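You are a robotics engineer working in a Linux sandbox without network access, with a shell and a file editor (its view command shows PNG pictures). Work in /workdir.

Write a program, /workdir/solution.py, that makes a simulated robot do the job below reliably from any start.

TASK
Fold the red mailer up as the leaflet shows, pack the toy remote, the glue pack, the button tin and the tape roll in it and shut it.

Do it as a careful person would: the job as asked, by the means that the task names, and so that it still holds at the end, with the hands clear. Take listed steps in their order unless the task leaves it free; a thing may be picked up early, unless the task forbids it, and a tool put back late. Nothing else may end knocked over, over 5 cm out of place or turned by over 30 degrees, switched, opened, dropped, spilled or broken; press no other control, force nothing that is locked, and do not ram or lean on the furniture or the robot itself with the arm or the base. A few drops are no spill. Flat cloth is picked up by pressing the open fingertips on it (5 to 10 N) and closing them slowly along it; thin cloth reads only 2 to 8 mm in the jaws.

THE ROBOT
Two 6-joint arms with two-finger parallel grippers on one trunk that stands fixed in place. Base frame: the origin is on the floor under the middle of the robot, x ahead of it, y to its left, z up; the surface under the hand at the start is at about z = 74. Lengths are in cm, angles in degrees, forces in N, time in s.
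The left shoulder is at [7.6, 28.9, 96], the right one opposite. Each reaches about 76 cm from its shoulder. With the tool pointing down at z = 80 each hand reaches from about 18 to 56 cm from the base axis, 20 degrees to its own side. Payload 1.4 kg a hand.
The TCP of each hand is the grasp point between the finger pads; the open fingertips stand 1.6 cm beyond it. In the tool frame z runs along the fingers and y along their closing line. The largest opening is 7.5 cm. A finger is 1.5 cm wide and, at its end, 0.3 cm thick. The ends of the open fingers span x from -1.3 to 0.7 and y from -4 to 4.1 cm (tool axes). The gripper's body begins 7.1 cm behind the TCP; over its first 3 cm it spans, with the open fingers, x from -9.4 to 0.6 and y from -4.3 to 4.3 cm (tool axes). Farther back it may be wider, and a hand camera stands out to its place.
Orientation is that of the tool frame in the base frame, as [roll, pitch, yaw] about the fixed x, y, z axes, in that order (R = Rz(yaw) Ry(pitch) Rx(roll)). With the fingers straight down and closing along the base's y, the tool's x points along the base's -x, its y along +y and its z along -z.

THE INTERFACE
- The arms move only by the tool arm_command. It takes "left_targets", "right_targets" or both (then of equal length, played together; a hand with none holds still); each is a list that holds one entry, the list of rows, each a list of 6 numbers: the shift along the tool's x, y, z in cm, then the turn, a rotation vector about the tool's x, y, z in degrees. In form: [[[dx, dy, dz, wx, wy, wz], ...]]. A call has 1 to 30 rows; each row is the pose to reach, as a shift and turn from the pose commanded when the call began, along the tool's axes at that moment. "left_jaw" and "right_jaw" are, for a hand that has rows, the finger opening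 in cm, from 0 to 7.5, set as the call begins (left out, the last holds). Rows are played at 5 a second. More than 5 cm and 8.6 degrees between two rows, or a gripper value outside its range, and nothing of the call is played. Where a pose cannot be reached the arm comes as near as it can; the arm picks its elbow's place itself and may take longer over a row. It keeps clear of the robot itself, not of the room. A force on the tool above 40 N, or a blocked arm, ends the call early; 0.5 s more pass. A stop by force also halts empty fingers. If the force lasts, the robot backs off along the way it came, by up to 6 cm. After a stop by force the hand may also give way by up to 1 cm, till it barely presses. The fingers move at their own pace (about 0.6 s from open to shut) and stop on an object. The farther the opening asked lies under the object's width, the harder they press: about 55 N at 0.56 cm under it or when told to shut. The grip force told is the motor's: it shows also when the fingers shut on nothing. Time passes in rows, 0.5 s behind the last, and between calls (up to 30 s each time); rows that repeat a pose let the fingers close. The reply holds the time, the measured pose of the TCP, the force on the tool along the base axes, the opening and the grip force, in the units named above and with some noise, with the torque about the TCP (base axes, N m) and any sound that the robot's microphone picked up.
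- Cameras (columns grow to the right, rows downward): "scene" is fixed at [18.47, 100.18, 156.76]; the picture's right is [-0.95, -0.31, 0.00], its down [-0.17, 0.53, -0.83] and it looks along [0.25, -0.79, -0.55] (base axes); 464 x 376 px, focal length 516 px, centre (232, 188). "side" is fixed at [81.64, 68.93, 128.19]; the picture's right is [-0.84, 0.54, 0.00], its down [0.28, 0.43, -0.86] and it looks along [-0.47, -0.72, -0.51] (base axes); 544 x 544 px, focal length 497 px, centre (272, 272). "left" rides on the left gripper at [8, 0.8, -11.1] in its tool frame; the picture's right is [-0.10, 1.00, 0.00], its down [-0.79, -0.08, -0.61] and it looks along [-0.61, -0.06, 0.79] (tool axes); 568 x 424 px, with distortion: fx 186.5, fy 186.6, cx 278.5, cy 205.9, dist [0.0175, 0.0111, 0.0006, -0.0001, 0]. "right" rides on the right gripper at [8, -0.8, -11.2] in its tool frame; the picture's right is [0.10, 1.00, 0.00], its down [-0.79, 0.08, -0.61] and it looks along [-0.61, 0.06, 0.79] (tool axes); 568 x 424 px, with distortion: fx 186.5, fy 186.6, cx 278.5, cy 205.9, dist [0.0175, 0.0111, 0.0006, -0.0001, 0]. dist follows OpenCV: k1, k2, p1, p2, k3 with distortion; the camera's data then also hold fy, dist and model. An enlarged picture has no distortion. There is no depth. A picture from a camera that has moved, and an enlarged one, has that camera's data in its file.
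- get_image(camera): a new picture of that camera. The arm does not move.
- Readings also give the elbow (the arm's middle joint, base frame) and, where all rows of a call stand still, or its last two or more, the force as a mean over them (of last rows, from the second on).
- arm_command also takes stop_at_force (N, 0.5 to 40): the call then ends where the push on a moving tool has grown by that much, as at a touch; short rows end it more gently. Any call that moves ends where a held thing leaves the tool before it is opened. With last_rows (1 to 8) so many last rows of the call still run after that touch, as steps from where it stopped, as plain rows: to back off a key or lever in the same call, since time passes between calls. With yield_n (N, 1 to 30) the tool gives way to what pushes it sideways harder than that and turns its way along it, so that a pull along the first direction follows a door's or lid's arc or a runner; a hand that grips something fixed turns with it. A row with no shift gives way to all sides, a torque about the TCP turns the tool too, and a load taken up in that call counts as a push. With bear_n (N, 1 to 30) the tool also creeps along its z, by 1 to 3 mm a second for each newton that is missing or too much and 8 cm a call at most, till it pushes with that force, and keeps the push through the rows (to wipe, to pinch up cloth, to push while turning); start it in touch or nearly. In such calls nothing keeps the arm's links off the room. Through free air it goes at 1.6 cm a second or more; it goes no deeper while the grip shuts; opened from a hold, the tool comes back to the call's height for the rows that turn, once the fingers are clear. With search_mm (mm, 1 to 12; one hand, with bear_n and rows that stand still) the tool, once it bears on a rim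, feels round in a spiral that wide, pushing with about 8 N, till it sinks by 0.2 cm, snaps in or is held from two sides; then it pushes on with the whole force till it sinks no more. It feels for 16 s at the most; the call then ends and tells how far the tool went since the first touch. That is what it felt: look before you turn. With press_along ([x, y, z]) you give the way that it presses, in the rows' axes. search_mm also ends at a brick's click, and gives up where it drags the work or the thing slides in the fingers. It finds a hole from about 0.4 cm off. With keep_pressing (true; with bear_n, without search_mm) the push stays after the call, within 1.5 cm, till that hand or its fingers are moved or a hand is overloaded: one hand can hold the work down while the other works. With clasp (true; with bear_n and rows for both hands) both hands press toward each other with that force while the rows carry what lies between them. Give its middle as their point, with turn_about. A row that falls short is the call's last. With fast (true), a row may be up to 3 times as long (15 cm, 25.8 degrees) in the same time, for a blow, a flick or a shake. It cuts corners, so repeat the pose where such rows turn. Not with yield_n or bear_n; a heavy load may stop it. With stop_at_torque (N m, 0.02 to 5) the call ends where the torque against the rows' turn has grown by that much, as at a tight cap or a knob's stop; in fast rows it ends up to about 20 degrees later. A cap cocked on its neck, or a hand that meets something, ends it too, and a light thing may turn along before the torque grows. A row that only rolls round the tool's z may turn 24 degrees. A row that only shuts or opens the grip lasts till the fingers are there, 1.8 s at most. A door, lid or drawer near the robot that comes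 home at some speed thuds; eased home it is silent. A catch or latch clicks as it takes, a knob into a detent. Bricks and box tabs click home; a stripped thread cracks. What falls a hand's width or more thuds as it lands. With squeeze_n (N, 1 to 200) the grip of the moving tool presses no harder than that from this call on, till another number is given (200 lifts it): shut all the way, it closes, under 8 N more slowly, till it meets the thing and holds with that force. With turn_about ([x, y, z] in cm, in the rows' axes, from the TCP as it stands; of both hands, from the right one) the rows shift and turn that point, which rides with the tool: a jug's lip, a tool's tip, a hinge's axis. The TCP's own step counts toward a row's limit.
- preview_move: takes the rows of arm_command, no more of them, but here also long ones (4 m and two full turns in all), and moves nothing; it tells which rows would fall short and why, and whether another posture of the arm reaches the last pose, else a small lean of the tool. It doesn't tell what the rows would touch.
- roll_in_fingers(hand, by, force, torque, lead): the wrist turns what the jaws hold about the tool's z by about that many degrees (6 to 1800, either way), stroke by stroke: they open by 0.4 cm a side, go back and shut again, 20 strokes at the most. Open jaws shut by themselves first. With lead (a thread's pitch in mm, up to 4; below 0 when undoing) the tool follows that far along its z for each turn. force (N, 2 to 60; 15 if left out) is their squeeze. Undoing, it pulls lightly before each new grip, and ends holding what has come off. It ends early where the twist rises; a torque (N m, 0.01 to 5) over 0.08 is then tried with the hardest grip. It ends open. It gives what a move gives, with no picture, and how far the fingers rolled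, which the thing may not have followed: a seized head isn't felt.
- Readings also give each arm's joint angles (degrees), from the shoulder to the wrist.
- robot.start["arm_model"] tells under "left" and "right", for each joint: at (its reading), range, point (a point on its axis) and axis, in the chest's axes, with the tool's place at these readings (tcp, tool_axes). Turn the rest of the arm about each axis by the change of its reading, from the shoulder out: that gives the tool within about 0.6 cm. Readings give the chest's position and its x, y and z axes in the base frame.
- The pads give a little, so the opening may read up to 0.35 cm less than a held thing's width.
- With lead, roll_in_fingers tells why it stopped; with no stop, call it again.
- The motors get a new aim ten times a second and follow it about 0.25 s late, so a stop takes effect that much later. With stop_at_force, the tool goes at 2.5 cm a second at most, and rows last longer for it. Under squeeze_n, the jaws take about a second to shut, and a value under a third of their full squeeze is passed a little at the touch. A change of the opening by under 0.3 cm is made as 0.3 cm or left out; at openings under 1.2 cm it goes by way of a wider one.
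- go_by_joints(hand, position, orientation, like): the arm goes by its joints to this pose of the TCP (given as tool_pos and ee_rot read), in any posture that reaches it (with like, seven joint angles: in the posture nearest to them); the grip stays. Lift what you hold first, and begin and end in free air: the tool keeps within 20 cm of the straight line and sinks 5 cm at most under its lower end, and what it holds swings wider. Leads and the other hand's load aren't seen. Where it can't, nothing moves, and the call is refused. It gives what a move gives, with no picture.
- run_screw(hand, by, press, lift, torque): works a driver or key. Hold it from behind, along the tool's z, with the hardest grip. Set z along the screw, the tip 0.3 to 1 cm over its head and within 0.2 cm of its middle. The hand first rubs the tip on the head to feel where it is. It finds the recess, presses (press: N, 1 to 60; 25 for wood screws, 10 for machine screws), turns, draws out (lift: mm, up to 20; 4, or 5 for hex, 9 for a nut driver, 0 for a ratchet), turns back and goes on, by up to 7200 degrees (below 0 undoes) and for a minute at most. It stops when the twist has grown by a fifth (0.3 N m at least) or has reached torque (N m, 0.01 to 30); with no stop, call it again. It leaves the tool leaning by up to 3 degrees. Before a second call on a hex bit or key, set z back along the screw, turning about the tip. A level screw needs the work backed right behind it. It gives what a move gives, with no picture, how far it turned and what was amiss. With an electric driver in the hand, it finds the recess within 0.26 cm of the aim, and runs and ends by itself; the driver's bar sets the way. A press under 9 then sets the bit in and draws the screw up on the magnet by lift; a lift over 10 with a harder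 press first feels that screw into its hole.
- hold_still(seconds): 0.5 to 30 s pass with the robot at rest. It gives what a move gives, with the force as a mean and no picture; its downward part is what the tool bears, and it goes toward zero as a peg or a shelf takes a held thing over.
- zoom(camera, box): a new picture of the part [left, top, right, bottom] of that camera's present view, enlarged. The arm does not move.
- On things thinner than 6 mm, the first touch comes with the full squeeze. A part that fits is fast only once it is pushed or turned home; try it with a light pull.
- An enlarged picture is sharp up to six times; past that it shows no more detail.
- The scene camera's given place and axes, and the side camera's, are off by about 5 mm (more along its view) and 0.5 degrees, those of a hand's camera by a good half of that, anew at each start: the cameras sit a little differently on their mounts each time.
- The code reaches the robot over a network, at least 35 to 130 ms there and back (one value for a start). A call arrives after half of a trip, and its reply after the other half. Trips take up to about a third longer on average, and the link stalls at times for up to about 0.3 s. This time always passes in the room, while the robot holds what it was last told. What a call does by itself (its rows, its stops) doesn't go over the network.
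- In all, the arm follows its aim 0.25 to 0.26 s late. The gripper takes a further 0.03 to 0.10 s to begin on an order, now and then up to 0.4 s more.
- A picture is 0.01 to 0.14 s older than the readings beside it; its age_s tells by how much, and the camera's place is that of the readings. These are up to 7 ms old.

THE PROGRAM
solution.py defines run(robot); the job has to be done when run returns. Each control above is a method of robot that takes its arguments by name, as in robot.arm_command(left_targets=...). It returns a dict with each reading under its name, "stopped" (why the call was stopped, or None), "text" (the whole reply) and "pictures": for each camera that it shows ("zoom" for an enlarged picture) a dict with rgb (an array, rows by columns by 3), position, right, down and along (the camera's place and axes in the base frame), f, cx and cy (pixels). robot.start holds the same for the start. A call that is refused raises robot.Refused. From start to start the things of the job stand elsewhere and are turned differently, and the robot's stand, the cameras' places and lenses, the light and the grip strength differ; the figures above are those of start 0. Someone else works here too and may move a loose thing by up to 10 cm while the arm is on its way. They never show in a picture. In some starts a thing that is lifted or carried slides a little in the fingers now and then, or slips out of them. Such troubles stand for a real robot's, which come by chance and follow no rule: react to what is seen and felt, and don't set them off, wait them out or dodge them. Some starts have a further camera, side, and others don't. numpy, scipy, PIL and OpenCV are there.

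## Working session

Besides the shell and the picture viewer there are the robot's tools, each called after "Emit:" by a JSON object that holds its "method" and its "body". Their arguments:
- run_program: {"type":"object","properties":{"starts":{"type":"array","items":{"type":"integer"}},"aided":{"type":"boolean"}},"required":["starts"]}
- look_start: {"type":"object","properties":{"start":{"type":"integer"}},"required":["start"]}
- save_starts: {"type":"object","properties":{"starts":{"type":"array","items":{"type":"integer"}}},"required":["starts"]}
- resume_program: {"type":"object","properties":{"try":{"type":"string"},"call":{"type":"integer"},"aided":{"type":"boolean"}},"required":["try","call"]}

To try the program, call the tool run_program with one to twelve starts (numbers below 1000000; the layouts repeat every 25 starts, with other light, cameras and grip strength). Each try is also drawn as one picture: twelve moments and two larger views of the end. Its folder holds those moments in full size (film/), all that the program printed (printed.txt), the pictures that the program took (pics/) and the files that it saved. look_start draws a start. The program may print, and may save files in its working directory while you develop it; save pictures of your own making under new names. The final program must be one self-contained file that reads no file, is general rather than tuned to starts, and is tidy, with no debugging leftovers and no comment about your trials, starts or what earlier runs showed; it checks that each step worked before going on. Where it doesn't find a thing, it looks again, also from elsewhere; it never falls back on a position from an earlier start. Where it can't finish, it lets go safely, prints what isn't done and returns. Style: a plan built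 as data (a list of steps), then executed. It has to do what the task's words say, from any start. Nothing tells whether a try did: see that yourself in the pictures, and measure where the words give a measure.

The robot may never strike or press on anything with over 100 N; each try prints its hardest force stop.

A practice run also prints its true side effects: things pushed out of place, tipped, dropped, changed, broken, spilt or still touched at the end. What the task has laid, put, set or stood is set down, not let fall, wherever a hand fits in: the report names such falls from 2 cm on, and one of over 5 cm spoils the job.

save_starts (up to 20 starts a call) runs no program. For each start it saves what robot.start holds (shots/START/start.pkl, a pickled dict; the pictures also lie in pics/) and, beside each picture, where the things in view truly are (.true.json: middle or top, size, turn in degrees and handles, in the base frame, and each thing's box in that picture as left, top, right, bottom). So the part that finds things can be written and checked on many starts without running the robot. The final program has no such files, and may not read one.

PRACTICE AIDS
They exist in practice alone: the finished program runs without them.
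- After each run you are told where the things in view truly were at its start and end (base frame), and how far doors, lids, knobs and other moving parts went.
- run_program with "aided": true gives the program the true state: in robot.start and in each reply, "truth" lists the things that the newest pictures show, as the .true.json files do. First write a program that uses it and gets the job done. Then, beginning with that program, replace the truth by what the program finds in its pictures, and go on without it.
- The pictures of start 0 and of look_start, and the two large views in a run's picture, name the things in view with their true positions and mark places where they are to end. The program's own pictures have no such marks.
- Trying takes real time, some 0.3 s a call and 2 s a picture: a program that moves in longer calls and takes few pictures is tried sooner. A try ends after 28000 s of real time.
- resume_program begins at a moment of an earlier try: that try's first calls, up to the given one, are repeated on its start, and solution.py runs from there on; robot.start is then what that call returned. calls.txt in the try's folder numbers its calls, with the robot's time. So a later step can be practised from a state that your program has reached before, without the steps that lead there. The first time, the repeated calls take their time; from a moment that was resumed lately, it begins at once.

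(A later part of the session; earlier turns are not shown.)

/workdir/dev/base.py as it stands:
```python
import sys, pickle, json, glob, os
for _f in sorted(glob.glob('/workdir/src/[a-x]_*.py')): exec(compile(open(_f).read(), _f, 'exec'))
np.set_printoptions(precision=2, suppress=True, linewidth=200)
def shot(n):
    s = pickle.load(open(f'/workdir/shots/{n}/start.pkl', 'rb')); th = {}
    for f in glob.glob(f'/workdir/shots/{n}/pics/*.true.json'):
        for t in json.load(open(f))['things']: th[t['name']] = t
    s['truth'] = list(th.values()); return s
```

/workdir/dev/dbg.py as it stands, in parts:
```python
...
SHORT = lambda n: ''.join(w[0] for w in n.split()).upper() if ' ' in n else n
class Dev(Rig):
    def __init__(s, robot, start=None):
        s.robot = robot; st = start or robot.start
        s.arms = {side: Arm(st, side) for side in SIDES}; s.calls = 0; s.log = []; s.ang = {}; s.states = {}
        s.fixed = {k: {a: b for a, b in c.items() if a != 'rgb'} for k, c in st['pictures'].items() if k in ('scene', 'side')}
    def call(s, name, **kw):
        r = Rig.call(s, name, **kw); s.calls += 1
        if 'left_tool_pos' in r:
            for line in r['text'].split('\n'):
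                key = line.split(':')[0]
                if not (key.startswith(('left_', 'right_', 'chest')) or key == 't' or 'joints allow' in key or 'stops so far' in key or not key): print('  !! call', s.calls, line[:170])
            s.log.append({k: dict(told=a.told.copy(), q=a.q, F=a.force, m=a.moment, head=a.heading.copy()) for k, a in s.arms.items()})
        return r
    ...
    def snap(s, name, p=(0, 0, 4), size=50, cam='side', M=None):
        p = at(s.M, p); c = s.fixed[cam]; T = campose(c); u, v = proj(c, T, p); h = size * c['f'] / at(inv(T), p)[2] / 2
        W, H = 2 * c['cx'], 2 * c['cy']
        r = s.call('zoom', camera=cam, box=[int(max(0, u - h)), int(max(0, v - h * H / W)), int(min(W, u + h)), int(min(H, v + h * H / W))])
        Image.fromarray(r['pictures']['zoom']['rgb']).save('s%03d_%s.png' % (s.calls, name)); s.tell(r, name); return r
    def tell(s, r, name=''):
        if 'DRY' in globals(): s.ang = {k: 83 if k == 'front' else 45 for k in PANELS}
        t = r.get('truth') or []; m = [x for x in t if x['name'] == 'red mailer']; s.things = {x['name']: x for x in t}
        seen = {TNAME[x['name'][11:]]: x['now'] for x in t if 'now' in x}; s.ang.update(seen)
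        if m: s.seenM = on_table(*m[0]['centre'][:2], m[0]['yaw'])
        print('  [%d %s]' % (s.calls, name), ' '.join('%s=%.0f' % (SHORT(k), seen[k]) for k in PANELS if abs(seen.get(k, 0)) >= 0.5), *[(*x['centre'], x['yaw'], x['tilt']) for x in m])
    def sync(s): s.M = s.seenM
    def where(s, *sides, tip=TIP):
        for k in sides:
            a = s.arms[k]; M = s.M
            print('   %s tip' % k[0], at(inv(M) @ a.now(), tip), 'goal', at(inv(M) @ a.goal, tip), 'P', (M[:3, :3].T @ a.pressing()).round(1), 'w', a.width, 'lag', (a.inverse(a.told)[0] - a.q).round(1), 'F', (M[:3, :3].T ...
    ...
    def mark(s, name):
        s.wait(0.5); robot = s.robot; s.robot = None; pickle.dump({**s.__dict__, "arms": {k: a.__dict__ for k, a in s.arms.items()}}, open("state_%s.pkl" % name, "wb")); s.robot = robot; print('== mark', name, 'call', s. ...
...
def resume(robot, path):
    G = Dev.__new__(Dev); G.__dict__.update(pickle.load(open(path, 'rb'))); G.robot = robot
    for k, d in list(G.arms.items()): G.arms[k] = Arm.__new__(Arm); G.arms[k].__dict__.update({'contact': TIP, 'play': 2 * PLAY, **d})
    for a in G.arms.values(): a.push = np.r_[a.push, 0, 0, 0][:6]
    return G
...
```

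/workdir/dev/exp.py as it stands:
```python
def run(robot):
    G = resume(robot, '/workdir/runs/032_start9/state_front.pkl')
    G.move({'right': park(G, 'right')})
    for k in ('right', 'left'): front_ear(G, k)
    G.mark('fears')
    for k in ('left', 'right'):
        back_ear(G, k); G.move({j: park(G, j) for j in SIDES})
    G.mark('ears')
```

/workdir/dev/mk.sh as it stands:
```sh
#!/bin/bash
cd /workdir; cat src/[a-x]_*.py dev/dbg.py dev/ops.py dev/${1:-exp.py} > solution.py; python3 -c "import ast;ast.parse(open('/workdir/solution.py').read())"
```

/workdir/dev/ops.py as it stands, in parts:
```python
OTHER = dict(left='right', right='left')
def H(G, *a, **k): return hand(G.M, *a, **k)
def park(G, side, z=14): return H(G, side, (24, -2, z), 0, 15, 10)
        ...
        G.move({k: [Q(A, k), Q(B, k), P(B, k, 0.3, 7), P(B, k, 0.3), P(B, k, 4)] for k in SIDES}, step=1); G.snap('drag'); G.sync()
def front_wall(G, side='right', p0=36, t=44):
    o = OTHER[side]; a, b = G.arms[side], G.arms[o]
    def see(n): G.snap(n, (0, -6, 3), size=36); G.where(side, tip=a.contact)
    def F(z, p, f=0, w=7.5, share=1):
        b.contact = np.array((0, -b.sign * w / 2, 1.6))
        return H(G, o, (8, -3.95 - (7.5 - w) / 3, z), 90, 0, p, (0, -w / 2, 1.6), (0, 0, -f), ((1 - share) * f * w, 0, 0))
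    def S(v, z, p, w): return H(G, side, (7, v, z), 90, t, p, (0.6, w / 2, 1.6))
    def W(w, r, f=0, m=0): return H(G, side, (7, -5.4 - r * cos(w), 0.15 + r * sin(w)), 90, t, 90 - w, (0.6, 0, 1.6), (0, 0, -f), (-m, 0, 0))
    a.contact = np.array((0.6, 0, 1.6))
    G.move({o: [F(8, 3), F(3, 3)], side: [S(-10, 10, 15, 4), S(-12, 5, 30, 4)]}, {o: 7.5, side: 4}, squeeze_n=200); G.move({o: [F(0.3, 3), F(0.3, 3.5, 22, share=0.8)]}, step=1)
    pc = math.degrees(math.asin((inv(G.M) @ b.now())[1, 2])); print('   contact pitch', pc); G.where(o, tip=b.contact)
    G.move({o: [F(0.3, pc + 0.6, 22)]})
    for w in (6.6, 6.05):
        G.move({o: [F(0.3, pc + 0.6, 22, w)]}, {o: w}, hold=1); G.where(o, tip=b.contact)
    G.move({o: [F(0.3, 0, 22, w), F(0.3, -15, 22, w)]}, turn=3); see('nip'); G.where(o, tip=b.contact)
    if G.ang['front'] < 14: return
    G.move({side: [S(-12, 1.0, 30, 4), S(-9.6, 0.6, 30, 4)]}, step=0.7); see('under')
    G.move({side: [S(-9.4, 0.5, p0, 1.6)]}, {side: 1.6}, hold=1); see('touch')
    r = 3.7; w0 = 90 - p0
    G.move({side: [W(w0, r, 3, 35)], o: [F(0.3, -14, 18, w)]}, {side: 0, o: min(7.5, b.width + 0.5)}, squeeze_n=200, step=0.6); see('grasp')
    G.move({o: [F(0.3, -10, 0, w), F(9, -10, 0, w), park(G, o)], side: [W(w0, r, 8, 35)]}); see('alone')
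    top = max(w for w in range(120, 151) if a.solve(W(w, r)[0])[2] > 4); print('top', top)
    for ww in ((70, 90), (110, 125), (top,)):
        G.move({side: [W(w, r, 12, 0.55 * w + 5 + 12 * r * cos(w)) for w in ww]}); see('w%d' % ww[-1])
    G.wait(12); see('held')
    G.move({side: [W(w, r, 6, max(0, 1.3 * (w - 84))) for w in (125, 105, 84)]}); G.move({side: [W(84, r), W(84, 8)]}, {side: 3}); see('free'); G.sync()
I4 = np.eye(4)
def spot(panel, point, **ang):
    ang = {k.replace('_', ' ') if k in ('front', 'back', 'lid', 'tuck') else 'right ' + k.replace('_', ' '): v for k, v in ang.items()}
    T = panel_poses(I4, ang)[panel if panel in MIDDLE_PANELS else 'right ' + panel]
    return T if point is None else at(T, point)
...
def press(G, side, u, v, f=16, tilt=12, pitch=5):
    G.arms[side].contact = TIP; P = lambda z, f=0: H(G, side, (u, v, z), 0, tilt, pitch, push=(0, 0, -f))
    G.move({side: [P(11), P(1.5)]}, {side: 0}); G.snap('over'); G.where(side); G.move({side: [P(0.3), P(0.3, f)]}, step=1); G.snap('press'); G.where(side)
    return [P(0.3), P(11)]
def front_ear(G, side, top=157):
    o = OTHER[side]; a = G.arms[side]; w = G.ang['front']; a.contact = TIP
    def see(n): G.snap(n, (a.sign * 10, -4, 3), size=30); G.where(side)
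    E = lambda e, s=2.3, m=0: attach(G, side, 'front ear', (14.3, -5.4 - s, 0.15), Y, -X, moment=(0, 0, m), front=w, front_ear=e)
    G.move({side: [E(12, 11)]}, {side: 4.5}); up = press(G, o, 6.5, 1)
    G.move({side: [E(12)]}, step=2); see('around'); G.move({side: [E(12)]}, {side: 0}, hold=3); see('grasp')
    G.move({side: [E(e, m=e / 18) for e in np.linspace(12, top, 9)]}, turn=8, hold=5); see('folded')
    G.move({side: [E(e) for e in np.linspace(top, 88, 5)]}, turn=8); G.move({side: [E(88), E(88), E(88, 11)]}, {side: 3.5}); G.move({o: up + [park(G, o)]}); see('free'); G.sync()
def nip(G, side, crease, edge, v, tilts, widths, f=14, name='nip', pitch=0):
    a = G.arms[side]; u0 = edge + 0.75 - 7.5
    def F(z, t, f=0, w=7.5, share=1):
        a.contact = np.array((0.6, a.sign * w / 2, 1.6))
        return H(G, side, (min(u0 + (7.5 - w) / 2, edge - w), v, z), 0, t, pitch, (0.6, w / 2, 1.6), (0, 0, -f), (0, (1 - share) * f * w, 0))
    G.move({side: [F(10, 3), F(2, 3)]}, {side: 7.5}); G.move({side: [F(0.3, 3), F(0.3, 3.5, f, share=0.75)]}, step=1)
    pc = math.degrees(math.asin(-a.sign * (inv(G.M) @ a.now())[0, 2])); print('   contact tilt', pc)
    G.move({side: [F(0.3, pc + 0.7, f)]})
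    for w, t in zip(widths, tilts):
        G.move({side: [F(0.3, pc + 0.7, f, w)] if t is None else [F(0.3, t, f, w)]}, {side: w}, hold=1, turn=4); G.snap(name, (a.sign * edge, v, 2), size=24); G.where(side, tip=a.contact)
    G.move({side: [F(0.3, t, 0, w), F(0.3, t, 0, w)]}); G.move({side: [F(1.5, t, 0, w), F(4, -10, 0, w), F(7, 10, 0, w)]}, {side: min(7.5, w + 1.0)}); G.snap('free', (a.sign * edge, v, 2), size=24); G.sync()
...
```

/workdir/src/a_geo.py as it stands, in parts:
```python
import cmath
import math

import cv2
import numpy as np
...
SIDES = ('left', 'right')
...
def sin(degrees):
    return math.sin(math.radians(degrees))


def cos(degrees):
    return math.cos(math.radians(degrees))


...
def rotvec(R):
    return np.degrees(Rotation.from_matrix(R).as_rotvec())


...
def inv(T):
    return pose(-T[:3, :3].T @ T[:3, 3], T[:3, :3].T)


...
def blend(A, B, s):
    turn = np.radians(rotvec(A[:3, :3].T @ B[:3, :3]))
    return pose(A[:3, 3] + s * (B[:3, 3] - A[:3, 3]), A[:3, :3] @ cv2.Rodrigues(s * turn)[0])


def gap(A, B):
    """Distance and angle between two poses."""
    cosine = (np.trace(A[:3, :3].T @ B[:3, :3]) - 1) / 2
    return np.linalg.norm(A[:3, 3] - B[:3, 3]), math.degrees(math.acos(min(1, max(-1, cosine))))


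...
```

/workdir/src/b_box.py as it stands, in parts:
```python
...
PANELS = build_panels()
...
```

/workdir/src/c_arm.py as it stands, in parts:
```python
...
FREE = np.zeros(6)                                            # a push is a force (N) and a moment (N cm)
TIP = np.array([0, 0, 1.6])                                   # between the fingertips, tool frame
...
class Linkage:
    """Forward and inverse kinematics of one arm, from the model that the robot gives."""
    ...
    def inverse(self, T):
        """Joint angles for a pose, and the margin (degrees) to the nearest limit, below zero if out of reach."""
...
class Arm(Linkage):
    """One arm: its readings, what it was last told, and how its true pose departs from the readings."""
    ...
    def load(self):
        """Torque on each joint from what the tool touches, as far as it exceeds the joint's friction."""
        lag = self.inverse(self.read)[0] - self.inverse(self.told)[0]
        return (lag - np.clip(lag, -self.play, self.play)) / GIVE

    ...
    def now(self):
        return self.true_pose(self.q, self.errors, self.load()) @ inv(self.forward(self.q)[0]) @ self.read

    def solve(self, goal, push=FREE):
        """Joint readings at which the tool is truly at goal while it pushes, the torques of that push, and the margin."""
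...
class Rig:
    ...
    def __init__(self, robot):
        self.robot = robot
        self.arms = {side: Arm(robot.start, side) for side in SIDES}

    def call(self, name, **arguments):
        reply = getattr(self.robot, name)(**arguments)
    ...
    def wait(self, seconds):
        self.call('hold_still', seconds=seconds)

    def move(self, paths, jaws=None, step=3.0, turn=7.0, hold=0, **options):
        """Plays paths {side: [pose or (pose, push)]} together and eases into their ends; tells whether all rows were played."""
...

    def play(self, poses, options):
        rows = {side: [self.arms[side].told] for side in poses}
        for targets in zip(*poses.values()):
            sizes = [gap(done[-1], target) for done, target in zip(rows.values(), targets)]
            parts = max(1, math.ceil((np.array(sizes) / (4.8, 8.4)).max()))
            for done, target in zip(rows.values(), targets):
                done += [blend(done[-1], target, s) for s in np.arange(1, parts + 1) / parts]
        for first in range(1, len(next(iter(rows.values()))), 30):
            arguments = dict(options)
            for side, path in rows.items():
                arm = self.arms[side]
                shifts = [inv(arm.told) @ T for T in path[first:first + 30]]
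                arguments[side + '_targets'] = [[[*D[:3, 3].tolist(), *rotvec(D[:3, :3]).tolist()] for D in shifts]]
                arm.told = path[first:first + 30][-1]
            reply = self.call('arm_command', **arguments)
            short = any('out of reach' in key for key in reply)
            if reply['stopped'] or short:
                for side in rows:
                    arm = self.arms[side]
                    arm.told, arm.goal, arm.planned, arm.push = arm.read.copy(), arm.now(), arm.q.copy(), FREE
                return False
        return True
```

```bash
cd /workdir; grep -n '!!' runs/032_start9/printed.txt; python3 - <<'E'
exec(open('/workdir/dev/base.py').read())
d=pickle.load(open('runs/035_start9/state_fears.pkl','rb')); K={k:Linkage(shot(9),k) for k in SIDES}
for i,l in enumerate(d['log']):
    print(i,*[(k[0],(K[k].inverse(l[k]['told'])[0]-l[k]['q']).round(1),l[k]['F'].round(0)) for k in SIDES])
E
```

```text
10:  !! call 24 stopped in row 4 (right hand): the held thing left the tool; the commanded pose is now the measured one
0 ('l', array([-0.4,  1.1, -1.3, -0.6, -1. , -0.7]), array([-5.,  1.,  1.])) ('r', array([-0.6,  1.1, -1.5, -0.2, -0.7,  0.5]), array([-6., -2.,  2.]))
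1 ('l', array([-0.3,  3.1,  1.6, -0.9,  1.6, -0.8]), array([ 0., -0., 11.])) ('r', array([-0.4,  3.7,  1.4,  0.1,  1.9, -0.2]), array([ 0., -0., 11.]))
2 ('l', array([ 0.1, -1.4, -0.8,  0.7, -0.9,  0.4]), array([ 0.,  1., -3.])) ('r', array([-0.4, -1.2, -1.3,  1. , -0.5, -0.7]), array([-1.,  1., -2.]))
3 ('l', array([-0.3,  1.1, -1.1,  0.7, -0.8, -0.9]), array([-6.,  1.,  1.])) ('r', array([-0.4,  1.4, -1.2,  0.8,  0.4,  0.7]), array([-5., -1.,  1.]))
4 ('l', array([-0.2,  2.9,  1.9, -0.9,  1.5, -1. ]), array([ 1., -2., 12.])) ('r', array([-0.3,  3.3,  1.8, -0.3,  2.4,  0. ]), array([-3.,  0., 11.]))
5 ('l', array([ 0.1, -1.4, -0.8,  0.7, -0.8,  0.3]), array([ 0.,  0., -3.])) ('r', array([-0.2, -1.4, -1. ,  1. , -0.7, -0.9]), array([-0.,  1., -3.]))
6 ('l', array([-0.5,  0.8, -0.6,  0.6, -0.9, -1.2]), array([-5.,  1.,  1.])) ('r', array([-0. ,  0.9, -0.5,  0.6,  0.6,  0.6]), array([-4., -2.,  1.]))
7 ('l', array([-0.4,  3. ,  1.7, -0.7,  1.6, -1.2]), array([ 0., -1., 12.])) ('r', array([-0.1,  3.2,  1.8, -0.2,  2.3,  0. ]), array([ 1., -0., 10.]))
8 ('l', array([ 0.2, -1.4, -0.7,  0.5, -0.7,  0.5]), array([ 0.,  1., -3.])) ('r', array([-0.2, -1.6, -0.6,  0.5, -0.6, -0.8]), array([-1.,  1., -2.]))
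9 ('l', array([ 0.1, -0.9, -1.1,  0.8, -1. , -0.4]), array([-1., -0., -2.])) ('r', array([-0.2, -1.5, -0.5,  0.4, -0.6, -0.7]), array([ 0.,  2., -3.]))
10 ('l', array([ 0.1, -0.9, -1. ,  0.5, -0.9, -0.1]), array([-1.,  0., -3.])) ('r', array([-0.2, -1.5, -0.5,  0.4, -0.6, -0.7]), array([ 1.,  0., -3.]))
11 ('l', array([ 0.2,  0.9,  0.3, -0.4,  0.8, -0.3]), array([0., 0., 3.])) ('r', array([ 0.2,  0.5,  0.7, -1.2,  0.5, -0.8]), array([ 2., -2.,  4.]))
12 ('l', array([ 0.2,  5.7,  3.5, -2.7, -6.6,  0.5]), array([ 4.,  0., 26.])) ('r', array([ 0.2,  0.4,  0.6, -1. ,  0.3, -0.8]), array([ 1., -2.,  4.]))
13 ('l', array([-0.2,  5.7,  2.5, -0.3, -8.3, -0.4]), array([-2.,  0., 23.])) ('r', array([ 0.1,  0.4,  0.6, -1. ,  0.3, -0.8]), array([ 1., -2.,  4.]))
14 ('l', array([-0.3,  5.6,  2.5, -0.5, -7.9, -0.6]), array([-2.,  1., 22.])) ('r', array([ 0.1,  0.4,  0.6, -1. ,  0.3, -0.8]), array([-0., -1.,  4.]))
15 ('l', array([-0.4,  5.5,  2.6, -1.3, -7.3, -0.7]), array([-1., -0., 24.])) ('r', array([ 0.1,  0.4,  0.6, -1. ,  0.3, -0.8]), array([ 1., -1.,  4.]))
16 ('l', array([-1. ,  6. ,  1.6, -7.6, -4.2, -3. ]), array([-4.,  1., 23.])) ('r', array([ 0.1,  0.4,  0.6, -1. ,  0.3, -0.8]), array([ 0., -1.,  4.]))
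17 ('l', array([-0.9,  6. ,  1.6, -7.7, -4. , -2.9]), array([-4., -0., 23.])) ('r', array([-0.6,  1.1, -0.9, -0.9,  0.5, -1.1]), array([-5., -1.,  4.]))
18 ('l', array([-0.5,  6. ,  2.1, -8.6, -3.5, -2.9]), array([-1., -1.,  2.])) ('r', array([ 0.2,  1. , -0.2, -0.3,  1.5,  0.4]), array([-0., -0.,  0.]))
19 ('l', array([ 0. ,  3.7,  3.3, -8.5, -2.6, -1.9]), array([ 5., -3., -2.])) ('r', array([-0.6, -0.6, -0.1,  5.1, -1. ,  2.1]), array([-2.,  1., -2.]))
20 ('l', array([ -3.3,   4.8,   8. , -11.2,  -5.2,  -3.1]), array([ 5., -2.,  1.])) ('r', array([-0.6,  1.6,  1.4,  9.3, -0.8,  2.5]), array([-2.,  1.,  4.]))
21 ('l', array([ -3.3,   4.8,   8. , -11.2,  -5.2,  -3.2]), array([ 4., -1.,  1.])) ('r', array([-0.3,  5.1,  2.3,  5.7,  4.4,  1.2]), array([-6., -2., 20.]))
22 ('l', array([ -3.3,   4.8,   7.9, -11.2,  -5.2,  -3.2]), array([ 5., -1.,  0.])) ('r', array([ 0.2,  5.6,  1.6, -0.1,  7.3, -1.7]), array([ 0., -0., 16.]))
23 ('l', array([ -3.2,   4.8,   7.9, -11.2,  -5.2,  -3.2]), array([ 4., -0.,  1.])) ('r', array([ 0.3,  4.9,  1.5, -4.5,  8.3, -3.4]), array([-2., -0., 14.]))
24 ('l', array([ -3.1,   4.9,   7.8, -11.1,  -5.1,  -3.2]), array([ 4., -0.,  2.])) ('r', array([ 0.4,  4.7,  1.7, -4.7,  8.4, -3.3]), array([-1.,  1., 14.]))
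25 ('l', array([ -3.1,   4.9,   7.8, -11.1,  -5.1,  -3.2]), array([ 4., -1.,  1.])) ('r', array([ 0.4,  1.8,  1.7,  0.9,  6.1, -1.2]), array([ 2., -3., 12.]))
26 ('l', array([ -3.1,   4.9,   7.8, -11.1,  -5.1,  -3.2]), array([ 3., -0.,  0.])) ('r', array([ 0.2, -1.5, -0.9,  1. ,  0.1, -0.3]), array([ 0., -1., -4.]))
27 ('l', array([ -3.1,   5. ,   7.7, -11.1,  -5.1,  -3.3]), array([ 3., -0.,  0.])) ('r', array([ 0.2, -1.4, -0.8,  0.7,  0.1, -0.3]), array([ 1., -1., -4.]))
28 ('l', array([ -3.1,   5. ,   7.7, -11. ,  -5.1,  -3.3]), array([ 3., -1.,  1.])) ('r', array([-0.6,  1.1, -1. ,  0.7,  0.5,  0.4]), array([-5., -1., -1.]))
29 ('l', array([ -3.1,   5. ,   7.7, -11. ,  -5.1,  -3.3]), array([ 3., -0.,  1.])) ('r', array([ 0.3,  0.8, -0. ,  0.6,  0.4,  0.7]), array([-1., -2.,  2.]))
30 ('l', array([-1.3,  7.4,  3.7, -9.7, -3.8, -1.5]), array([-1., -2.,  3.])) ('r', array([ 0.2,  0.8, -0. ,  0.4,  0.4,  0.4]), array([-1., -2.,  0.]))
31 ('l', array([-1.2,  8.9,  1.9, -9.5, -3.4, -2.8]), array([-0., -0.,  2.])) ('r', array([ 0.1,  0.7, -0. ,  0.4,  0.4,  0.4]), array([-3., -2.,  1.]))
32 ('l', array([-1.1,  8.8,  1.9, -9.3, -3.7, -2.7]), array([-0.,  1.,  2.])) ('r', array([-0.4,  0.8,  0.6, -0.7, -0.6, -0.5]), array([0., 2., 3.]))
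33 ('l', array([-1.1,  8.8,  1.8, -9.3, -3.7, -2.7]), array([-0., -0.,  2.])) ('r', array([-0.4, -0.5,  0.4,  0.1, -0.5,  0. ]), array([1., 1., 0.]))
34 ('l', array([-1.1,  8.7,  1.8, -9.3, -3.7, -2.7]), array([-0.,  0.,  2.])) ('r', array([ 0.5, -1.1,  0.7, -0.1,  1.5, -0.7]), array([4., 3., 0.]))
35 ('l', array([-1.1,  8.7,  1.8, -9.3, -3.7, -2.6]), array([-0., -0.,  2.])) ('r', array([ 0.5, -1.1,  0.7, -0.1,  1.5, -0.7]), array([ 5.,  4., -0.]))
36 ('l', array([-1.1,  8.7,  1.7, -9.3, -3.7, -2.6]), array([-0.,  0.,  2.])) ('r', array([-0.5, -1.5,  0.8, -0.4,  0.1,  0.9]), array([ 4.,  4., -1.]))
37 ('l', array([-1. ,  8.7,  1.7, -9.3, -3.7, -2.6]), array([-1., -1.,  2.])) ('r', array([ 0.4, -1.6, -0.8,  0.4,  0.5,  0.5]), array([ 0.,  0., -3.]))
38 ('l', array([ -3.5,   4.8,   8.1, -10.1,  -5. ,  -4.8]), array([ 4., -1.,  2.])) ('r', array([ 0.4, -1.5, -0.7,  0.2,  0.4,  0.5]), array([ 0., -0., -3.]))
39 ('l', array([ -2.5,   2.9,  10.3, -12.5,  -3.3,  -1.1]), array([ 3., -0.,  0.])) ('r', array([ 0.3, -1.5, -0.7,  0.2,  0.4,  0.5]), array([ 2., -1., -3.]))
40 ('l', array([-0.1,  0. , -0. , -0.1, -0.1, -0.3]), array([3., 0., 1.])) ('r', array([-0.2,  1.5,  0. , -0.3, -0.8, -0.3]), array([-1., -1.,  2.]))
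41 ('l', array([-0.1,  0. , -0. , -0.1, -0.1, -0.3]), array([ 2., -0.,  1.])) ('r', array([-0.3,  5.3,  2.6, -1.2,  5.5, -1.5]), array([ 1.,  2., 19.]))
42 ('l', array([ 0.2,  1.4, -0.6, -0.9, -1.1, -0.7]), array([-0., -0.,  2.])) ('r', array([-0.3,  5.3,  2.6, -1.2,  5.5, -1.6]), array([ 0.,  1., 19.]))
43 ('l', array([ 0.7,  1.4, -1.8, -0.3, -1.4, -0.7]), array([-2.,  3.,  2.])) ('r', array([-0.3,  5.3,  2.6, -1.2,  5.5, -1.6]), array([ 1.,  2., 19.]))
44 ('l', array([ 0.3,  1.5,  0.4,  1.3, -0.2, -2.1]), array([ 1., -3.,  6.])) ('r', array([-0.3,  5.4,  2.5, -1.1,  5.5, -1.6]), array([ 0.,  2., 19.]))
45 ('l', array([ 0.3,  1.5,  0.4,  1.3, -0.2, -2. ]), array([ 1., -2.,  6.])) ('r', array([-0.3,  5.4,  2.5, -1.1,  5.5, -1.6]), array([ 2.,  2., 19.]))
46 ('l', array([ 0. , -0.3, -0.2,  0.7, -1.7,  0.5]), array([ 3., -3.,  1.])) ('r', array([-0.3,  5.4,  2.5, -1.1,  5.5, -1.6]), array([-0.,  1., 19.]))
47 ('l', array([ 0.6, -0.6, -2. ,  0.4, -1.1,  0.1]), array([ 0.,  2., -3.])) ('r', array([-0.3,  5.4,  2.5, -1.1,  5.5, -1.6]), array([ 0.,  1., 20.]))
48 ('l', array([ 0.5, -0.5, -2. ,  0.2, -1.1,  0.1]), array([ 1.,  2., -3.])) ('r', array([-0.5, -1.5,  0.7,  0.5, -0.8, -0.6]), array([5., 3., 0.]))
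49 ('l', array([ 0.5, -0.5, -1.9,  0.2, -1.1,  0.1]), array([ 1.,  2., -3.])) ('r', array([-0.5, -1.5,  0.6,  0.4, -0.8, -0.5]), array([ 4.,  1., -0.]))
```

```bash
cd /workdir; cat dev/old/exp018.py | head -80; grep -n "def " dev/old/e1.py dev/old/e2.py dev/old/exp.py
```

```text
def nip(G, side, T0, tip, n, N, path, see, rise=Z):
    """T0: pose at the edge; n: push direction (world); path(s) -> displacement pose"""
    a = G.arms[side]; sh = lambda T, d: pose(d) @ T
    G.move({side: [sh(T0, -1.3 * n + 1.5 * Z)]}); G.move({side: [sh(T0, -1.3 * n), (sh(T0, -1.3 * n), -2 * Z)]}, step=0.5); G.where(side, tip=tip)
    G.move({side: [(T0, -2 * Z), (T0, N * n / 2 - 2 * Z), (T0, N * n - 2 * Z)]}, step=0.5); G.where(side, tip=tip)
    for k in range(2):
        T = a.now(); T1 = pose(at(T, tip) - T0[:3, :3] @ tip, T0[:3, :3])
        q0 = a.solve(T1, N * n)[0]; q1 = a.solve(sh(T1, 0.5 * Z), N * n)[0]
        a.goal, a.planned, a.push = T1, q0, N * n; a.heading = 0.6 * np.clip((q1 - q0) / 0.15, -1, 1)
        G.move({side: [(T1, N * n)]}); G.where(side, tip=tip)
    return pose(T1[:3, 3] - T0[:3, 3])
def run(robot):
    G = begin(robot); T = G.T
    L = lambda z, f=0: T([-8.5, -0.5, z], [sin(10), 0, -1], [0, -1, 0], (0, -3.75, 1.6), push=[0, 0, -f]) if 0 else T([-8.5, -0.5, z], [sin(12), 0, -1], [-1, 0, 0], push=[0, 0, -f])
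    G.go(left=L(8), left_jaw=7.5); G.go(left=[L(1), L(0.3), L(0.3, 25)], step=1); G.where('left')
    U, V = G.M[:3, 0], G.M[:3, 1]
    # lid
    jaw = 4; tip = np.array((0.6, -jaw / 2, 1.6))
    def R(u, v, z, p=42, t=15):
        Q = rot(X, p) @ rot(Y, t); return T([u, v, z], Q @ [0, 0, -1], Q @ [0, -1, 0], tip)
    def chain(a):
        an = np.radians(np.cumsum([a, 0.72 * a, 0.08 * a])); l = np.array([5.8, 10.47, 1.6])
        return 5.4 + l @ np.cos(an), l @ np.sin(an), np.degrees(an[-1])
    see = lambda n: G.snap(n, (0, 8, 8), size=60)
    G.go(right=R(11, 23, 9), right_jaw=jaw)
    D = nip(G, 'right', R(9.2, 23.27, 0), tip, -U, 5, None, see); see('push')
    C = lambda a, u=9.2, f=5: (D @ R(u, *chain(a)[:2], 42 + 0.35 * chain(a)[2]), -f * U)
    for aa in ((1, 2, 4), (7, 10, 15), (20, 25), (30, 35)):
        G.go(right=[C(a) for a in aa], step=1); G.where('right', tip=tip); see('a%d' % aa[-1])
    G.go(right=[C(a) for a in (30, 25, 20, 15)], step=1.5)
    G.go(right=[C(15, f=0), C(15, 19, 0)], step=1.5); see('free'); G.sync()
    # front
    jaw = 3; tip = np.array((0, jaw / 2, 1.6))
    F = lambda v, z, t=15: T([7, v, z], [0, sin(t), -cos(t)], [1, 0, 0], tip)
    A = lambda a: F(-5.4 - 5.75 * cos(a), 5.75 * sin(a))
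    see = lambda n: G.snap(n, (3, -9, 2), size=20)
    G.go(right=[T([16, 5, 14], [0, 0.3, -1], [0, -1, 0]), F(-12, 9)], right_jaw=jaw)
    D = nip(G, 'right', A(0), tip, V, 5, None, see); see('push')
    for aa in ((3, 6, 10), (15, 20), (25, 30), (35, 40, 45)):
        G.go(right=[(D @ A(a), 5 * (V * cos(a) - Z * sin(a))) for a in aa], step=0.5); G.where('right', tip=tip); see('f%d' % aa[-1])
    G.go(right=[D @ A(35), F(-15.5, 4)], step=1); see('free'); G.mark('a')
dev/old/e1.py:1:def run(robot):
dev/old/e1.py:5:    def go(side, T, jaw=None, **kw):
dev/old/e1.py:18:    def zoomat(name, p, size, camname='side'):
dev/old/e2.py:2:    def __init__(s, robot):
dev/old/e2.py:7:    def q(s, k): return np.array(s.r[k + '_joint angles'])[[0, 1, 3, 4, 5, 6]]
dev/old/e2.py:8:    def go(s, step=3., turn=7., hold=0, **kw):
dev/old/e2.py:29:def run(robot):
dev/old/exp.py:1:def run(robot):
dev/old/exp.py:6:    def R(u, v, z, p=30, t=15):
dev/old/exp.py:8:    def chain(a):
```

```bash
cd /workdir; python3 - <<'E'
s=open('src/c_arm.py').read()
old=s[s.index("    def play(self, poses, options):"):]
new='''    def play(self, poses, options):
        rows = {side: [self.arms[side].told] for side in poses}
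        for targets in zip(*poses.values()):
            sizes = [gap(done[-1], target) for done, target in zip(rows.values(), targets)]
            parts = max(1, math.ceil((np.array(sizes) / (4.8, 8.4)).max()))
            for done, target in zip(rows.values(), targets):
                done += [blend(done[-1], target, s) for s in np.arange(1, parts + 1) / parts]
        count = len(next(iter(rows.values())))
        for first in range(1, count, 30):
            arguments = dict(options)
            for side, path in rows.items():
                arm = self.arms[side]
                shifts = [inv(arm.told) @ T for T in path[first:first + 30]]
                arguments[side + '_targets'] = [[[*D[:3, 3].tolist(), *rotvec(D[:3, :3]).tolist()] for D in shifts]]
                arm.told = path[first:first + 30][-1]
            reply = self.call('arm_command', **arguments)
            if reply['stopped'] and 'left the tool' in reply['text']:
                self.slips += 1
                row = min(first + int(re.search(r'row (\\d+)', reply['text'])[1]) - 1, count - 1)
                rest = {side: rows[side][row:] if side in rows else [arm.told] * (count - row) for side, arm in self.arms.items()}
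                for arm in self.arms.values():
                    arm.told = arm.read.copy()
                return self.play(rest, options)
            halted = [side for side in SIDES if reply['stopped'] or any(key.startswith(side + ' hand out of') for key in reply)]
            for arm in map(self.arms.get, halted):
                arm.told, arm.goal, arm.planned, arm.push = arm.read.copy(), arm.now(), arm.q.copy(), FREE
            if halted:
                return False
        return True

'''
s=s.replace(old,new).replace("        self.arms = {side: Arm(robot.start, side) for side in SIDES}\n","        self.arms = {side: Arm(robot.start, side) for side in SIDES}\n        self.slips = 0\n")
open('src/c_arm.py','w').write(s)
s=open('src/a_geo.py').read().replace("import math\n","import math\nimport re\n"); open('src/a_geo.py','w').write(s)
s=open('dev/dbg.py').read().replace("class Dev(Rig):\n","class Dev(Rig):\n    slips = 0\n"); open('dev/dbg.py','w').write(s)

s=open('dev/ops.py').read()
s=s[:s.index("def nip(G, side, crease")]
s=s.replace("G.snap('over'); G.where(side); ","").replace("; G.snap('press'); G.where(side)","").replace("see('around'); ","")
s=s.replace("""    for w in (6.6, 6.05):
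        G.move({o: [F(0.3, pc + 0.6, 22, w)]}, {o: w}, hold=1); G.where(o, tip=b.contact)
    G.move({o: [F(0.3, 0, 22, w), F(0.3, -15, 22, w)]}, turn=3); see('nip'); G.where(o, tip=b.contact)
""","""    for w, p in ((6.9, pc + 0.6), (6.4, -6), (6.0, -15)):
        G.move({o: [F(0.3, p, 22, w)]}, {o: w}, hold=1, turn=3); see('nip'); G.where(o, tip=b.contact)
""").replace("(8, -3.95 - (7.5 - w) / 3, z)","(8, -4.3 - (7.5 - w) / 2.2, z)")
s+='''def steady(G, side, u, v, f=18, tilt=15, pitch=5):
    G.arms[side].contact = TIP; P = lambda z, f=0, s=0: H(G, side, (u, v, z), 0, tilt, pitch, push=(-s, 0, -f))
    G.move({side: [P(11), P(1.5)]}, {side: 0}); G.move({side: [P(0.3), P(0.3, f)]}, step=1)
    return (lambda s=0: P(0.3, f, s)), [P(0.3), P(11)]
def nip(G, side, hold, edge, r, v, top, N=5, tilt=12, pitch=0, w=4.5):
    """Lifts an edge by the friction of a pad, and lets it down again."""
    a = G.arms[side]; o = OTHER[side]; a.contact = np.array((0, -a.sign * w / 2, 1.6))
    def see(n): G.snap(n, (a.sign * edge, v, 2), size=24); G.where(side, tip=a.contact)
    P = lambda u, z, fu=0, fz=0: H(G, side, (u, v, z), 0, tilt, pitch, (0, -w / 2, 1.6), (-fu, 0, -fz))
    A = lambda e, n=N: P(edge - r + r * cos(e), r * sin(e), n * cos(e), n * sin(e) * 0.5)
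    G.move({side: [P(edge + 1.5, 8), P(edge + 1.2, 1)]}, {side: w})
    G.move({side: [P(edge + 1.0, 0), P(edge + 0.9, 0, 0, 2), P(edge, 0, 2, 2), P(edge, 0, N + 1, 1.5)], o: [hold(), hold(), hold(), hold(N / 2)]}, step=0.4); see('push')
    G.move({side: [A(e) for e in np.linspace(0, top, 6)]}, step=0.4, hold=2); see('lift')
    G.move({side: [A(top * 0.7), A(top * 0.4), A(top * 0.4, 0), P(edge + 2, 2.5)], o: [hold(N / 2), hold(N / 2), hold()]}, step=0.8); see('down')
def back_ear(G, side, top=163):
    o = OTHER[side]; a = G.arms[side]
    def see(n): G.snap(n, (a.sign * 10, 6, 3), size=30); G.where(side)
    hold, up = steady(G, o, 6, 7.4)
    nip(G, side, hold, 15.35, 4.85, 7.4, 42); a.contact = TIP
    def A(e, r=3.4):
        f = min(e, 150) / 60
        return H(G, side, spot('back ear', (10.5 + r, 7.4, -0.3), back_ear=e), 0, np.interp(e, (15, 120), (40, 5)), 0, push=(-f * sin(e), 0, f * cos(e)))
    if G.ang[side + ' back ear'] >= 10:
        G.move({side: [H(G, side, (16.9, 7.4, 1.5), 0, 40, 0)]}, {side: 0})
        G.move({side: [H(G, side, (16.5, 7.4, 0.55), 0, 40, 0), A(15)]}, step=0.7); see('under')
        G.move({side: [A(e) for e in np.linspace(15, top, 11)]}, step=1, turn=4, hold=5); see('folded')
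        G.move({side: [A(140), A(115), A(90), A(75), A(75, 9)]}, step=1.5)
    G.move({o: up + [park(G, o)], side: [park(G, side)]}); see('free'); G.sync()
'''
open('dev/ops.py','w').write(s)
open('dev/exp.py','w').write('''def run(robot):
    G = resume(robot, '/workdir/runs/025_start9/state_drag.pkl')
    front_wall(G); G.move({'right': park(G, 'right')})
    if G.ang['front'] < 70: return
    G.mark('front')
    for k in ('right', 'left'): front_ear(G, k)
    G.mark('fears')
    for k in ('left', 'right'): back_ear(G, k)
    G.mark('ears')
''')
E
bash dev/mk.sh; python3 dev/dry.py 9 | grep -E "IK|ARMS|Error"; python3 dev/dry.py 9 36 0 -90| grep -E "IK|ARMS|Error"
```

```text
  ARMS call 15 gap 2.3 row 15
  ARMS call 51 gap 3.6 row 27
  ARMS call 52 gap 3.6 row 0
  ARMS call 54 gap 3.7 row 0
  ARMS call 64 gap 3.2 row 27
  ARMS call 65 gap 3.2 row 0
  ARMS call 67 gap 3.3 row 0
  ARMS call 15 gap 2.3 row 15
  ARMS call 51 gap 3.6 row 21
  ARMS call 52 gap 3.7 row 0
  ARMS call 54 gap 3.7 row 0
  ARMS call 64 gap 3.3 row 27
  ARMS call 65 gap 3.3 row 0
  ARMS call 67 gap 3.4 row 0
```

Emit:
{"method": "resume_program", "body": {"try": "025_start9", "call": 14, "aided": true}}

```text
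start 9: the program ran to its end; ended at 41 s after 10 calls; force stops 0; side effects: mailer is still touched; picture: runs/036_start9/film.png
truly, at the start (base frame, cm): red mailer middle [42.2, 4.6, 74.1], turned -92.0 degrees; toy remote middle [46.3, 36.3, 75.7], turned -5.0 degrees; red mailer inside top [42.6, 4.6, 74.3], turned -92.0 degrees; glue pack middle [49.2, -38.2, 75.8], turned -130.0 degrees; button tin middle [39.8, -32.4, 75.8], turned -122.0 degrees; tape roll middle [33.4, 37.8, 75.7], turned 83.0 degrees; red mailer right front ear middle [33.6, -8.0, 74.1], turned to -0.0 degrees (shut 90.0, open 0.0); red mailer right wall top middle [41.7, -12.4, 74.1], turned to 0.0 degrees (shut 90.0, open 0.0); red mailer right outer wall middle [41.8, -9.2, 74.1], turned to -0.0 degrees (shut 90.0, open 0.0); red mailer right inner wall middle [41.5, -15.6, 74.1], turned to 0.0 degrees (shut 90.0, open 0.0); red mailer left front ear middle [34.5, 17.7, 74.1], turned to -0.0 degrees (shut 90.0, open 0.0); red mailer front wall middle [34.0, 4.9, 74.1], turned to -0.0 degrees (shut 90.0, open 0.0); red mailer right back ear middle [50.0, -8.6, 74.1], turned to 0.0 degrees (shut 90.0, open 0.0); red mailer left outer wall middle [42.7, 18.3, 74.1], turned to -0.0 degrees (shut 90.0, open 0.0); red mailer left wall top middle [42.8, 21.6, 74.1], turned to 0.0 degrees (shut 90.0, open 0.0); red mailer left inner wall middle [42.9, 24.7, 74.1], turned to 0.0 degrees (shut 90.0, open 0.0)
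truly, at the end (base frame, cm): red mailer middle [38.7, 2.5, 74.1], turned -90.0 degrees; toy remote middle [46.3, 36.3, 75.7], turned -5.0 degrees; red mailer inside top [39.1, 2.5, 74.3], turned -90.0 degrees; glue pack middle [49.2, -38.2, 75.8], turned -130.0 degrees; button tin middle [39.8, -32.4, 75.8], turned -122.0 degrees; tape roll middle [33.4, 37.8, 75.7], turned 83.0 degrees; red mailer left front ear middle [30.6, 15.3, 74.2], turned to 0.0 degrees (shut 90.0, open 0.0); red mailer front wall middle [30.5, 2.5, 74.2], turned to 1.1 degrees (shut 90.0, open 0.0); red mailer left outer wall middle [38.7, 16.2, 74.2], turned to 0.0 degrees (shut 90.0, open 0.0); red mailer left wall top middle [38.7, 19.5, 74.2], turned to 0.0 degrees (shut 90.0, open 0.0); red mailer left inner wall middle [38.7, 22.6, 74.2], turned to 0.0 degrees (shut 90.0, open 0.0); red mailer right inner wall middle [38.7, -17.7, 74.2], turned to -0.0 degrees (shut 90.0, open 0.0); red mailer left back ear middle [46.9, 15.3, 74.2], turned to 0.0 degrees (shut 90.0, open 0.0); red mailer right wall top middle [38.7, -14.5, 74.2], turned to -0.0 degrees (shut 90.0, open 0.0); red mailer back wall middle [47.0, 2.5, 74.2], turned to 0.0 degrees (shut 90.0, open 0.0); red mailer right outer wall middle [38.7, -11.3, 74.2], turned to 0.1 degrees (shut 90.0, open 0.0)
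truly, parts that move: red mailer right front ear turns from 90 (shut) to 0 (open) degrees: -0 at the start, -0 to -0 on the way, 0 at the end; red mailer right wall top turns from 90 (shut) to 0 (open) degrees: 0 at the start, 0 to 0 on the way, -0 at the end; red mailer right outer wall turns from 90 (shut) to 0 (open) degrees: -0 at the start, -0 to 0.1 on the way, 0.1 at the end; red mailer right inner wall turns from 90 (shut) to 0 (open) degrees: 0 at the start, 0 to 0 on the way, -0 at the end; red mailer left front ear turns from 90 (shut) to 0 (open) degrees: -0 at the start, -0 to -0 on the way, 0 at the end; red mailer front wall turns from 90 (shut) to 0 (open) degrees: -0 at the start, -0 to 1.1 on the way, 1.1 at the end; red mailer right back ear turns from 90 (shut) to 0 (open) degrees: 0 at the start, 0 to 0 on the way, 0 at the end; red mailer left outer wall turns from 90 (shut) to 0 (open) degrees: -0 at the start, -0 to -0 on the way, 0 at the end
   contact pitch 2.598195016241183
   l tip [-8.03 -4.54  0.23] goal [-8.  -4.3  0.3] P [ -0.1   1.3 -23. ] w 7.42 lag [ 0.4  4.9  3.1 -2.8 -7.3  0.8] F [ 0.   5.6 23.3]
  [19 nip]  (38.9, 2.5, 74.2, -90.0, 0)
   r tip [  6.94 -10.29   5.94] goal [  7.   -10.27   6.  ] P [ 0.2 -0.   0.1] w 4.0 lag [ 0.4  0.3  0.5 -0.4  0.7 -0.6] F [1.1 1.  4. ]
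   l tip [-7.83 -4.56  0.27] goal [-8.   -4.57  0.3 ] P [  0.    0.1 -22.9] w 6.98 lag [ 0.1  5.2  2.8 -0.1 -8.4  0.2] F [-1.   0.6 21.1]
  [21 nip] front=1 (38.8, 2.5, 74.2, -90.0, 0)
   r tip [  6.95 -10.32   5.92] goal [  7.   -10.27   6.  ] P [0.3 0.  0.1] w 4.0 lag [ 0.3  0.3  0.4 -0.4  0.7 -0.6] F [1.  0.4 3.2]
   l tip [-8.   -4.63  0.32] goal [-8.  -4.8  0.3] P [ -0.1   0.2 -21.9] w 6.34 lag [-0.7  5.2  2.3 -2.8 -6.9 -1.8] F [ 0.9 -1.2 22.6]
  [23 nip] front=1 (38.7, 2.5, 74.1, -90.0, 0)
   r tip [  6.95 -10.32   5.91] goal [  7.   -10.27   6.  ] P [ 0.4 -0.2  0.4] w 4.0 lag [ 0.3  0.3  0.4 -0.4  0.7 -0.6] F [0.8 0.1 3.1]
   l tip [-8.   -4.69  0.35] goal [-8.   -4.98  0.3 ] P [ -0.   -0.2 -23.1] w 5.9 lag [-0.6  5.3  2.3 -6.8 -4.2 -2.5] F [-0.6 -2.7 22.4]
```

```bash
cd /workdir; d=$(ls -d runs/* | tail -1); cut -c1-170 $d/printed.txt | head -42
```

```text
   contact pitch 2.598195016241183
   l tip [-8.03 -4.54  0.23] goal [-8.  -4.3  0.3] P [ -0.1   1.3 -23. ] w 7.42 lag [ 0.4  4.9  3.1 -2.8 -7.3  0.8] F [ 0.   5.6 23.3]
  [19 nip]  (38.9, 2.5, 74.2, -90.0, 0)
   r tip [  6.94 -10.29   5.94] goal [  7.   -10.27   6.  ] P [ 0.2 -0.   0.1] w 4.0 lag [ 0.4  0.3  0.5 -0.4  0.7 -0.6] F [1.1 1.  4. ]
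   l tip [-7.83 -4.56  0.27] goal [-8.   -4.57  0.3 ] P [  0.    0.1 -22.9] w 6.98 lag [ 0.1  5.2  2.8 -0.1 -8.4  0.2] F [-1.   0.6 21.1]
  [21 nip] front=1 (38.8, 2.5, 74.2, -90.0, 0)
   r tip [  6.95 -10.32   5.92] goal [  7.   -10.27   6.  ] P [0.3 0.  0.1] w 4.0 lag [ 0.3  0.3  0.4 -0.4  0.7 -0.6] F [1.  0.4 3.2]
   l tip [-8.   -4.63  0.32] goal [-8.  -4.8  0.3] P [ -0.1   0.2 -21.9] w 6.34 lag [-0.7  5.2  2.3 -2.8 -6.9 -1.8] F [ 0.9 -1.2 22.6]
  [23 nip] front=1 (38.7, 2.5, 74.1, -90.0, 0)
   r tip [  6.95 -10.32   5.91] goal [  7.   -10.27   6.  ] P [ 0.4 -0.2  0.4] w 4.0 lag [ 0.3  0.3  0.4 -0.4  0.7 -0.6] F [0.8 0.1 3.1]
   l tip [-8.   -4.69  0.35] goal [-8.   -4.98  0.3 ] P [ -0.   -0.2 -23.1] w 5.9 lag [-0.6  5.3  2.3 -6.8 -4.2 -2.5] F [-0.6 -2.7 22.4]
```

```bash
cd /workdir; python3 - <<'E'
s=open('dev/ops.py').read()
a=s.index("def front_wall("); b=s.index("I4 = np.eye(4)")
s=s[:a]+'''def front_wall(G, side='right', p=30, t=44):
    o = OTHER[side]; a, b = G.arms[side], G.arms[o]
    def see(n): G.snap(n, (0, -6, 3), size=36); G.where(side, tip=a.contact)
    b.contact = TIP; B = lambda z, f=0, s=0: H(G, o, (-1, 2.5, z), 90, 28, 5, push=(0, -s, -f))
    def S(v, z, w, fv=0, fz=0, p=p, t=t, u=6, x=0.6):
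        a.contact = np.array((x, a.sign * w / 2, 1.6)); return H(G, side, (u, v, z), 90, t, p, (x, w / 2, 1.6), (0, fv, fz))
    N = lambda v, z, fv=0, fz=0: S(v, z, 3.5, fv, fz, 12, 8, 3.5, 0.3)
    edge = lambda e: np.array([-5.4 - 5.75 * cos(e), 5.75 * sin(e)])
    G.move({o: [B(11), B(1.5)], side: [N(-12.6, 11), N(-12.4, 1)]}, {o: 0, side: 3.5}); G.move({o: [B(0.3), B(0.3, 25)]}, step=1)
    G.move({side: [N(-12.2, 0), N(-12.1, 0, 0, -2), N(-11.15, 0, 2, -2), N(-11.15, 0, 8, -1.5)], o: [B(0.3, 25)] * 3 + [B(0.3, 25, 4)]}, step=0.4); see('push')
    ft = lambda e: min(0.55 * e + 5, 1.1 * e) / 5.75
    A = lambda e, n=7: N(*edge(e), n * cos(e) + ft(e) * sin(e) * n / 7, -n * sin(e) + ft(e) * cos(e) * n / 7)
    G.move({side: [A(e) for e in np.linspace(0, 38, 7)]}, step=0.4, hold=2); see('lift')
    G.move({side: [A(28), A(18), A(15, 0), N(-13, 3)], o: [B(0.3, 25, 4)] * 2 + [B(0.3, 25)]}, step=0.8); see('down')
    if G.ang['front'] < 8: return
    for w in (4, 2.8):
        e0 = G.ang['front']; d = (edge(e0)[1] - 0.55) / cos(p); lead = d * np.array([sin(p), -cos(p)]); print('   overlap', d)
        L = lambda e, k=1: S(*(edge(e) + lead), w, k * ft(e) * sin(e), k * ft(e) * cos(e))
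        G.move({side: [S(-12.6, 2.2, w), S(-12.2, 0.55, w), L(e0, 0)]}, {side: w}, step=0.7); see('under')
        G.move({side: [L(e) for e in np.linspace(e0 + 8, 90 - p, 5)], o: [B(0.3, 25, 3)]}, step=0.6, hold=3); see('up')
        if w == 4: G.move({side: [L(45, 0.6), L(30, 0.2), L(24, 0), S(-12.6, 2.2, w)], o: [B(0.3, 25)]}, step=0.7); see('down')
    r = 5.75 - d; w0 = 90 - p; a.contact = np.array((0.6, 0, 1.6))
    def W(w, r, f=0, m=0): return H(G, side, (6, -5.4 - r * cos(w), 0.15 + r * sin(w)), 90, t, 90 - w, (0.6, 0, 1.6), (0, 0, -f), (-m, 0, 0))
    G.move({side: [W(w0, r, 3, 35)]}, {side: 0}, step=0.6, hold=3); see('grasp')
    G.move({o: [B(0.3), B(11), park(G, o)], side: [W(w0, r, 8, 35)]}); see('alone')
    top = max(w for w in range(120, 143) if a.solve(W(w, r)[0])[2] > 4); print('top', top)
    for ww in ((70, 90), (110, 125), (top,)):
        G.move({side: [W(w, r, 12, 0.55 * w + 5 + 12 * r * cos(w)) for w in ww]}); see('w%d' % ww[-1])
    G.wait(12); see('held')
    G.move({side: [W(w, r, 6, max(0, 1.3 * (w - 84))) for w in (125, 105, 84)]}); G.move({side: [W(84, r), W(84, 8)]}, {side: 3}); see('free'); G.sync()
'''+s[b:]
open('dev/ops.py','w').write(s)
s=open('dev/dbg.py').read().replace("s.ang = {k: 83 if k == 'front' else 45 for k in PANELS}","s.ang = {k: (83 if name in ('free', 'grasp') else 20) if k == 'front' else 45 for k in PANELS}"); open('dev/dbg.py','w').write(s)
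E
bash dev/mk.sh; python3 dev/dry.py 9 | grep -E "IK|ARMS|Error"; python3 dev/dry.py 9 36 0 -90| grep -E "IK|ARMS|Error"
```

```text
  ARMS call 15 gap 3.0 row 12
  ARMS call 16 gap 1.7 row 6
  ARMS call 17 gap 0.2 row 8
  ARMS call 19 gap 0.3 row 0
  ARMS call 21 gap 0.2 row 3
  ARMS call 23 gap 3.0 row 0
  ARMS call 56 gap 3.6 row 27
  ARMS call 57 gap 3.6 row 0
  ARMS call 59 gap 3.7 row 0
  ARMS call 69 gap 3.2 row 27
  ARMS call 70 gap 3.2 row 0
  ARMS call 72 gap 3.3 row 0
  ARMS call 15 gap 3.0 row 12
  ARMS call 16 gap 1.7 row 6
  ARMS call 17 gap 0.2 row 8
  ARMS call 19 gap 0.3 row 0
  ARMS call 21 gap 0.2 row 3
  ARMS call 23 gap 3.0 row 0
  ARMS call 56 gap 3.6 row 21
  ARMS call 57 gap 3.7 row 0
  ARMS call 59 gap 3.7 row 0
  ARMS call 69 gap 3.3 row 27
  ARMS call 70 gap 3.3 row 0
  ARMS call 72 gap 3.4 row 0
```

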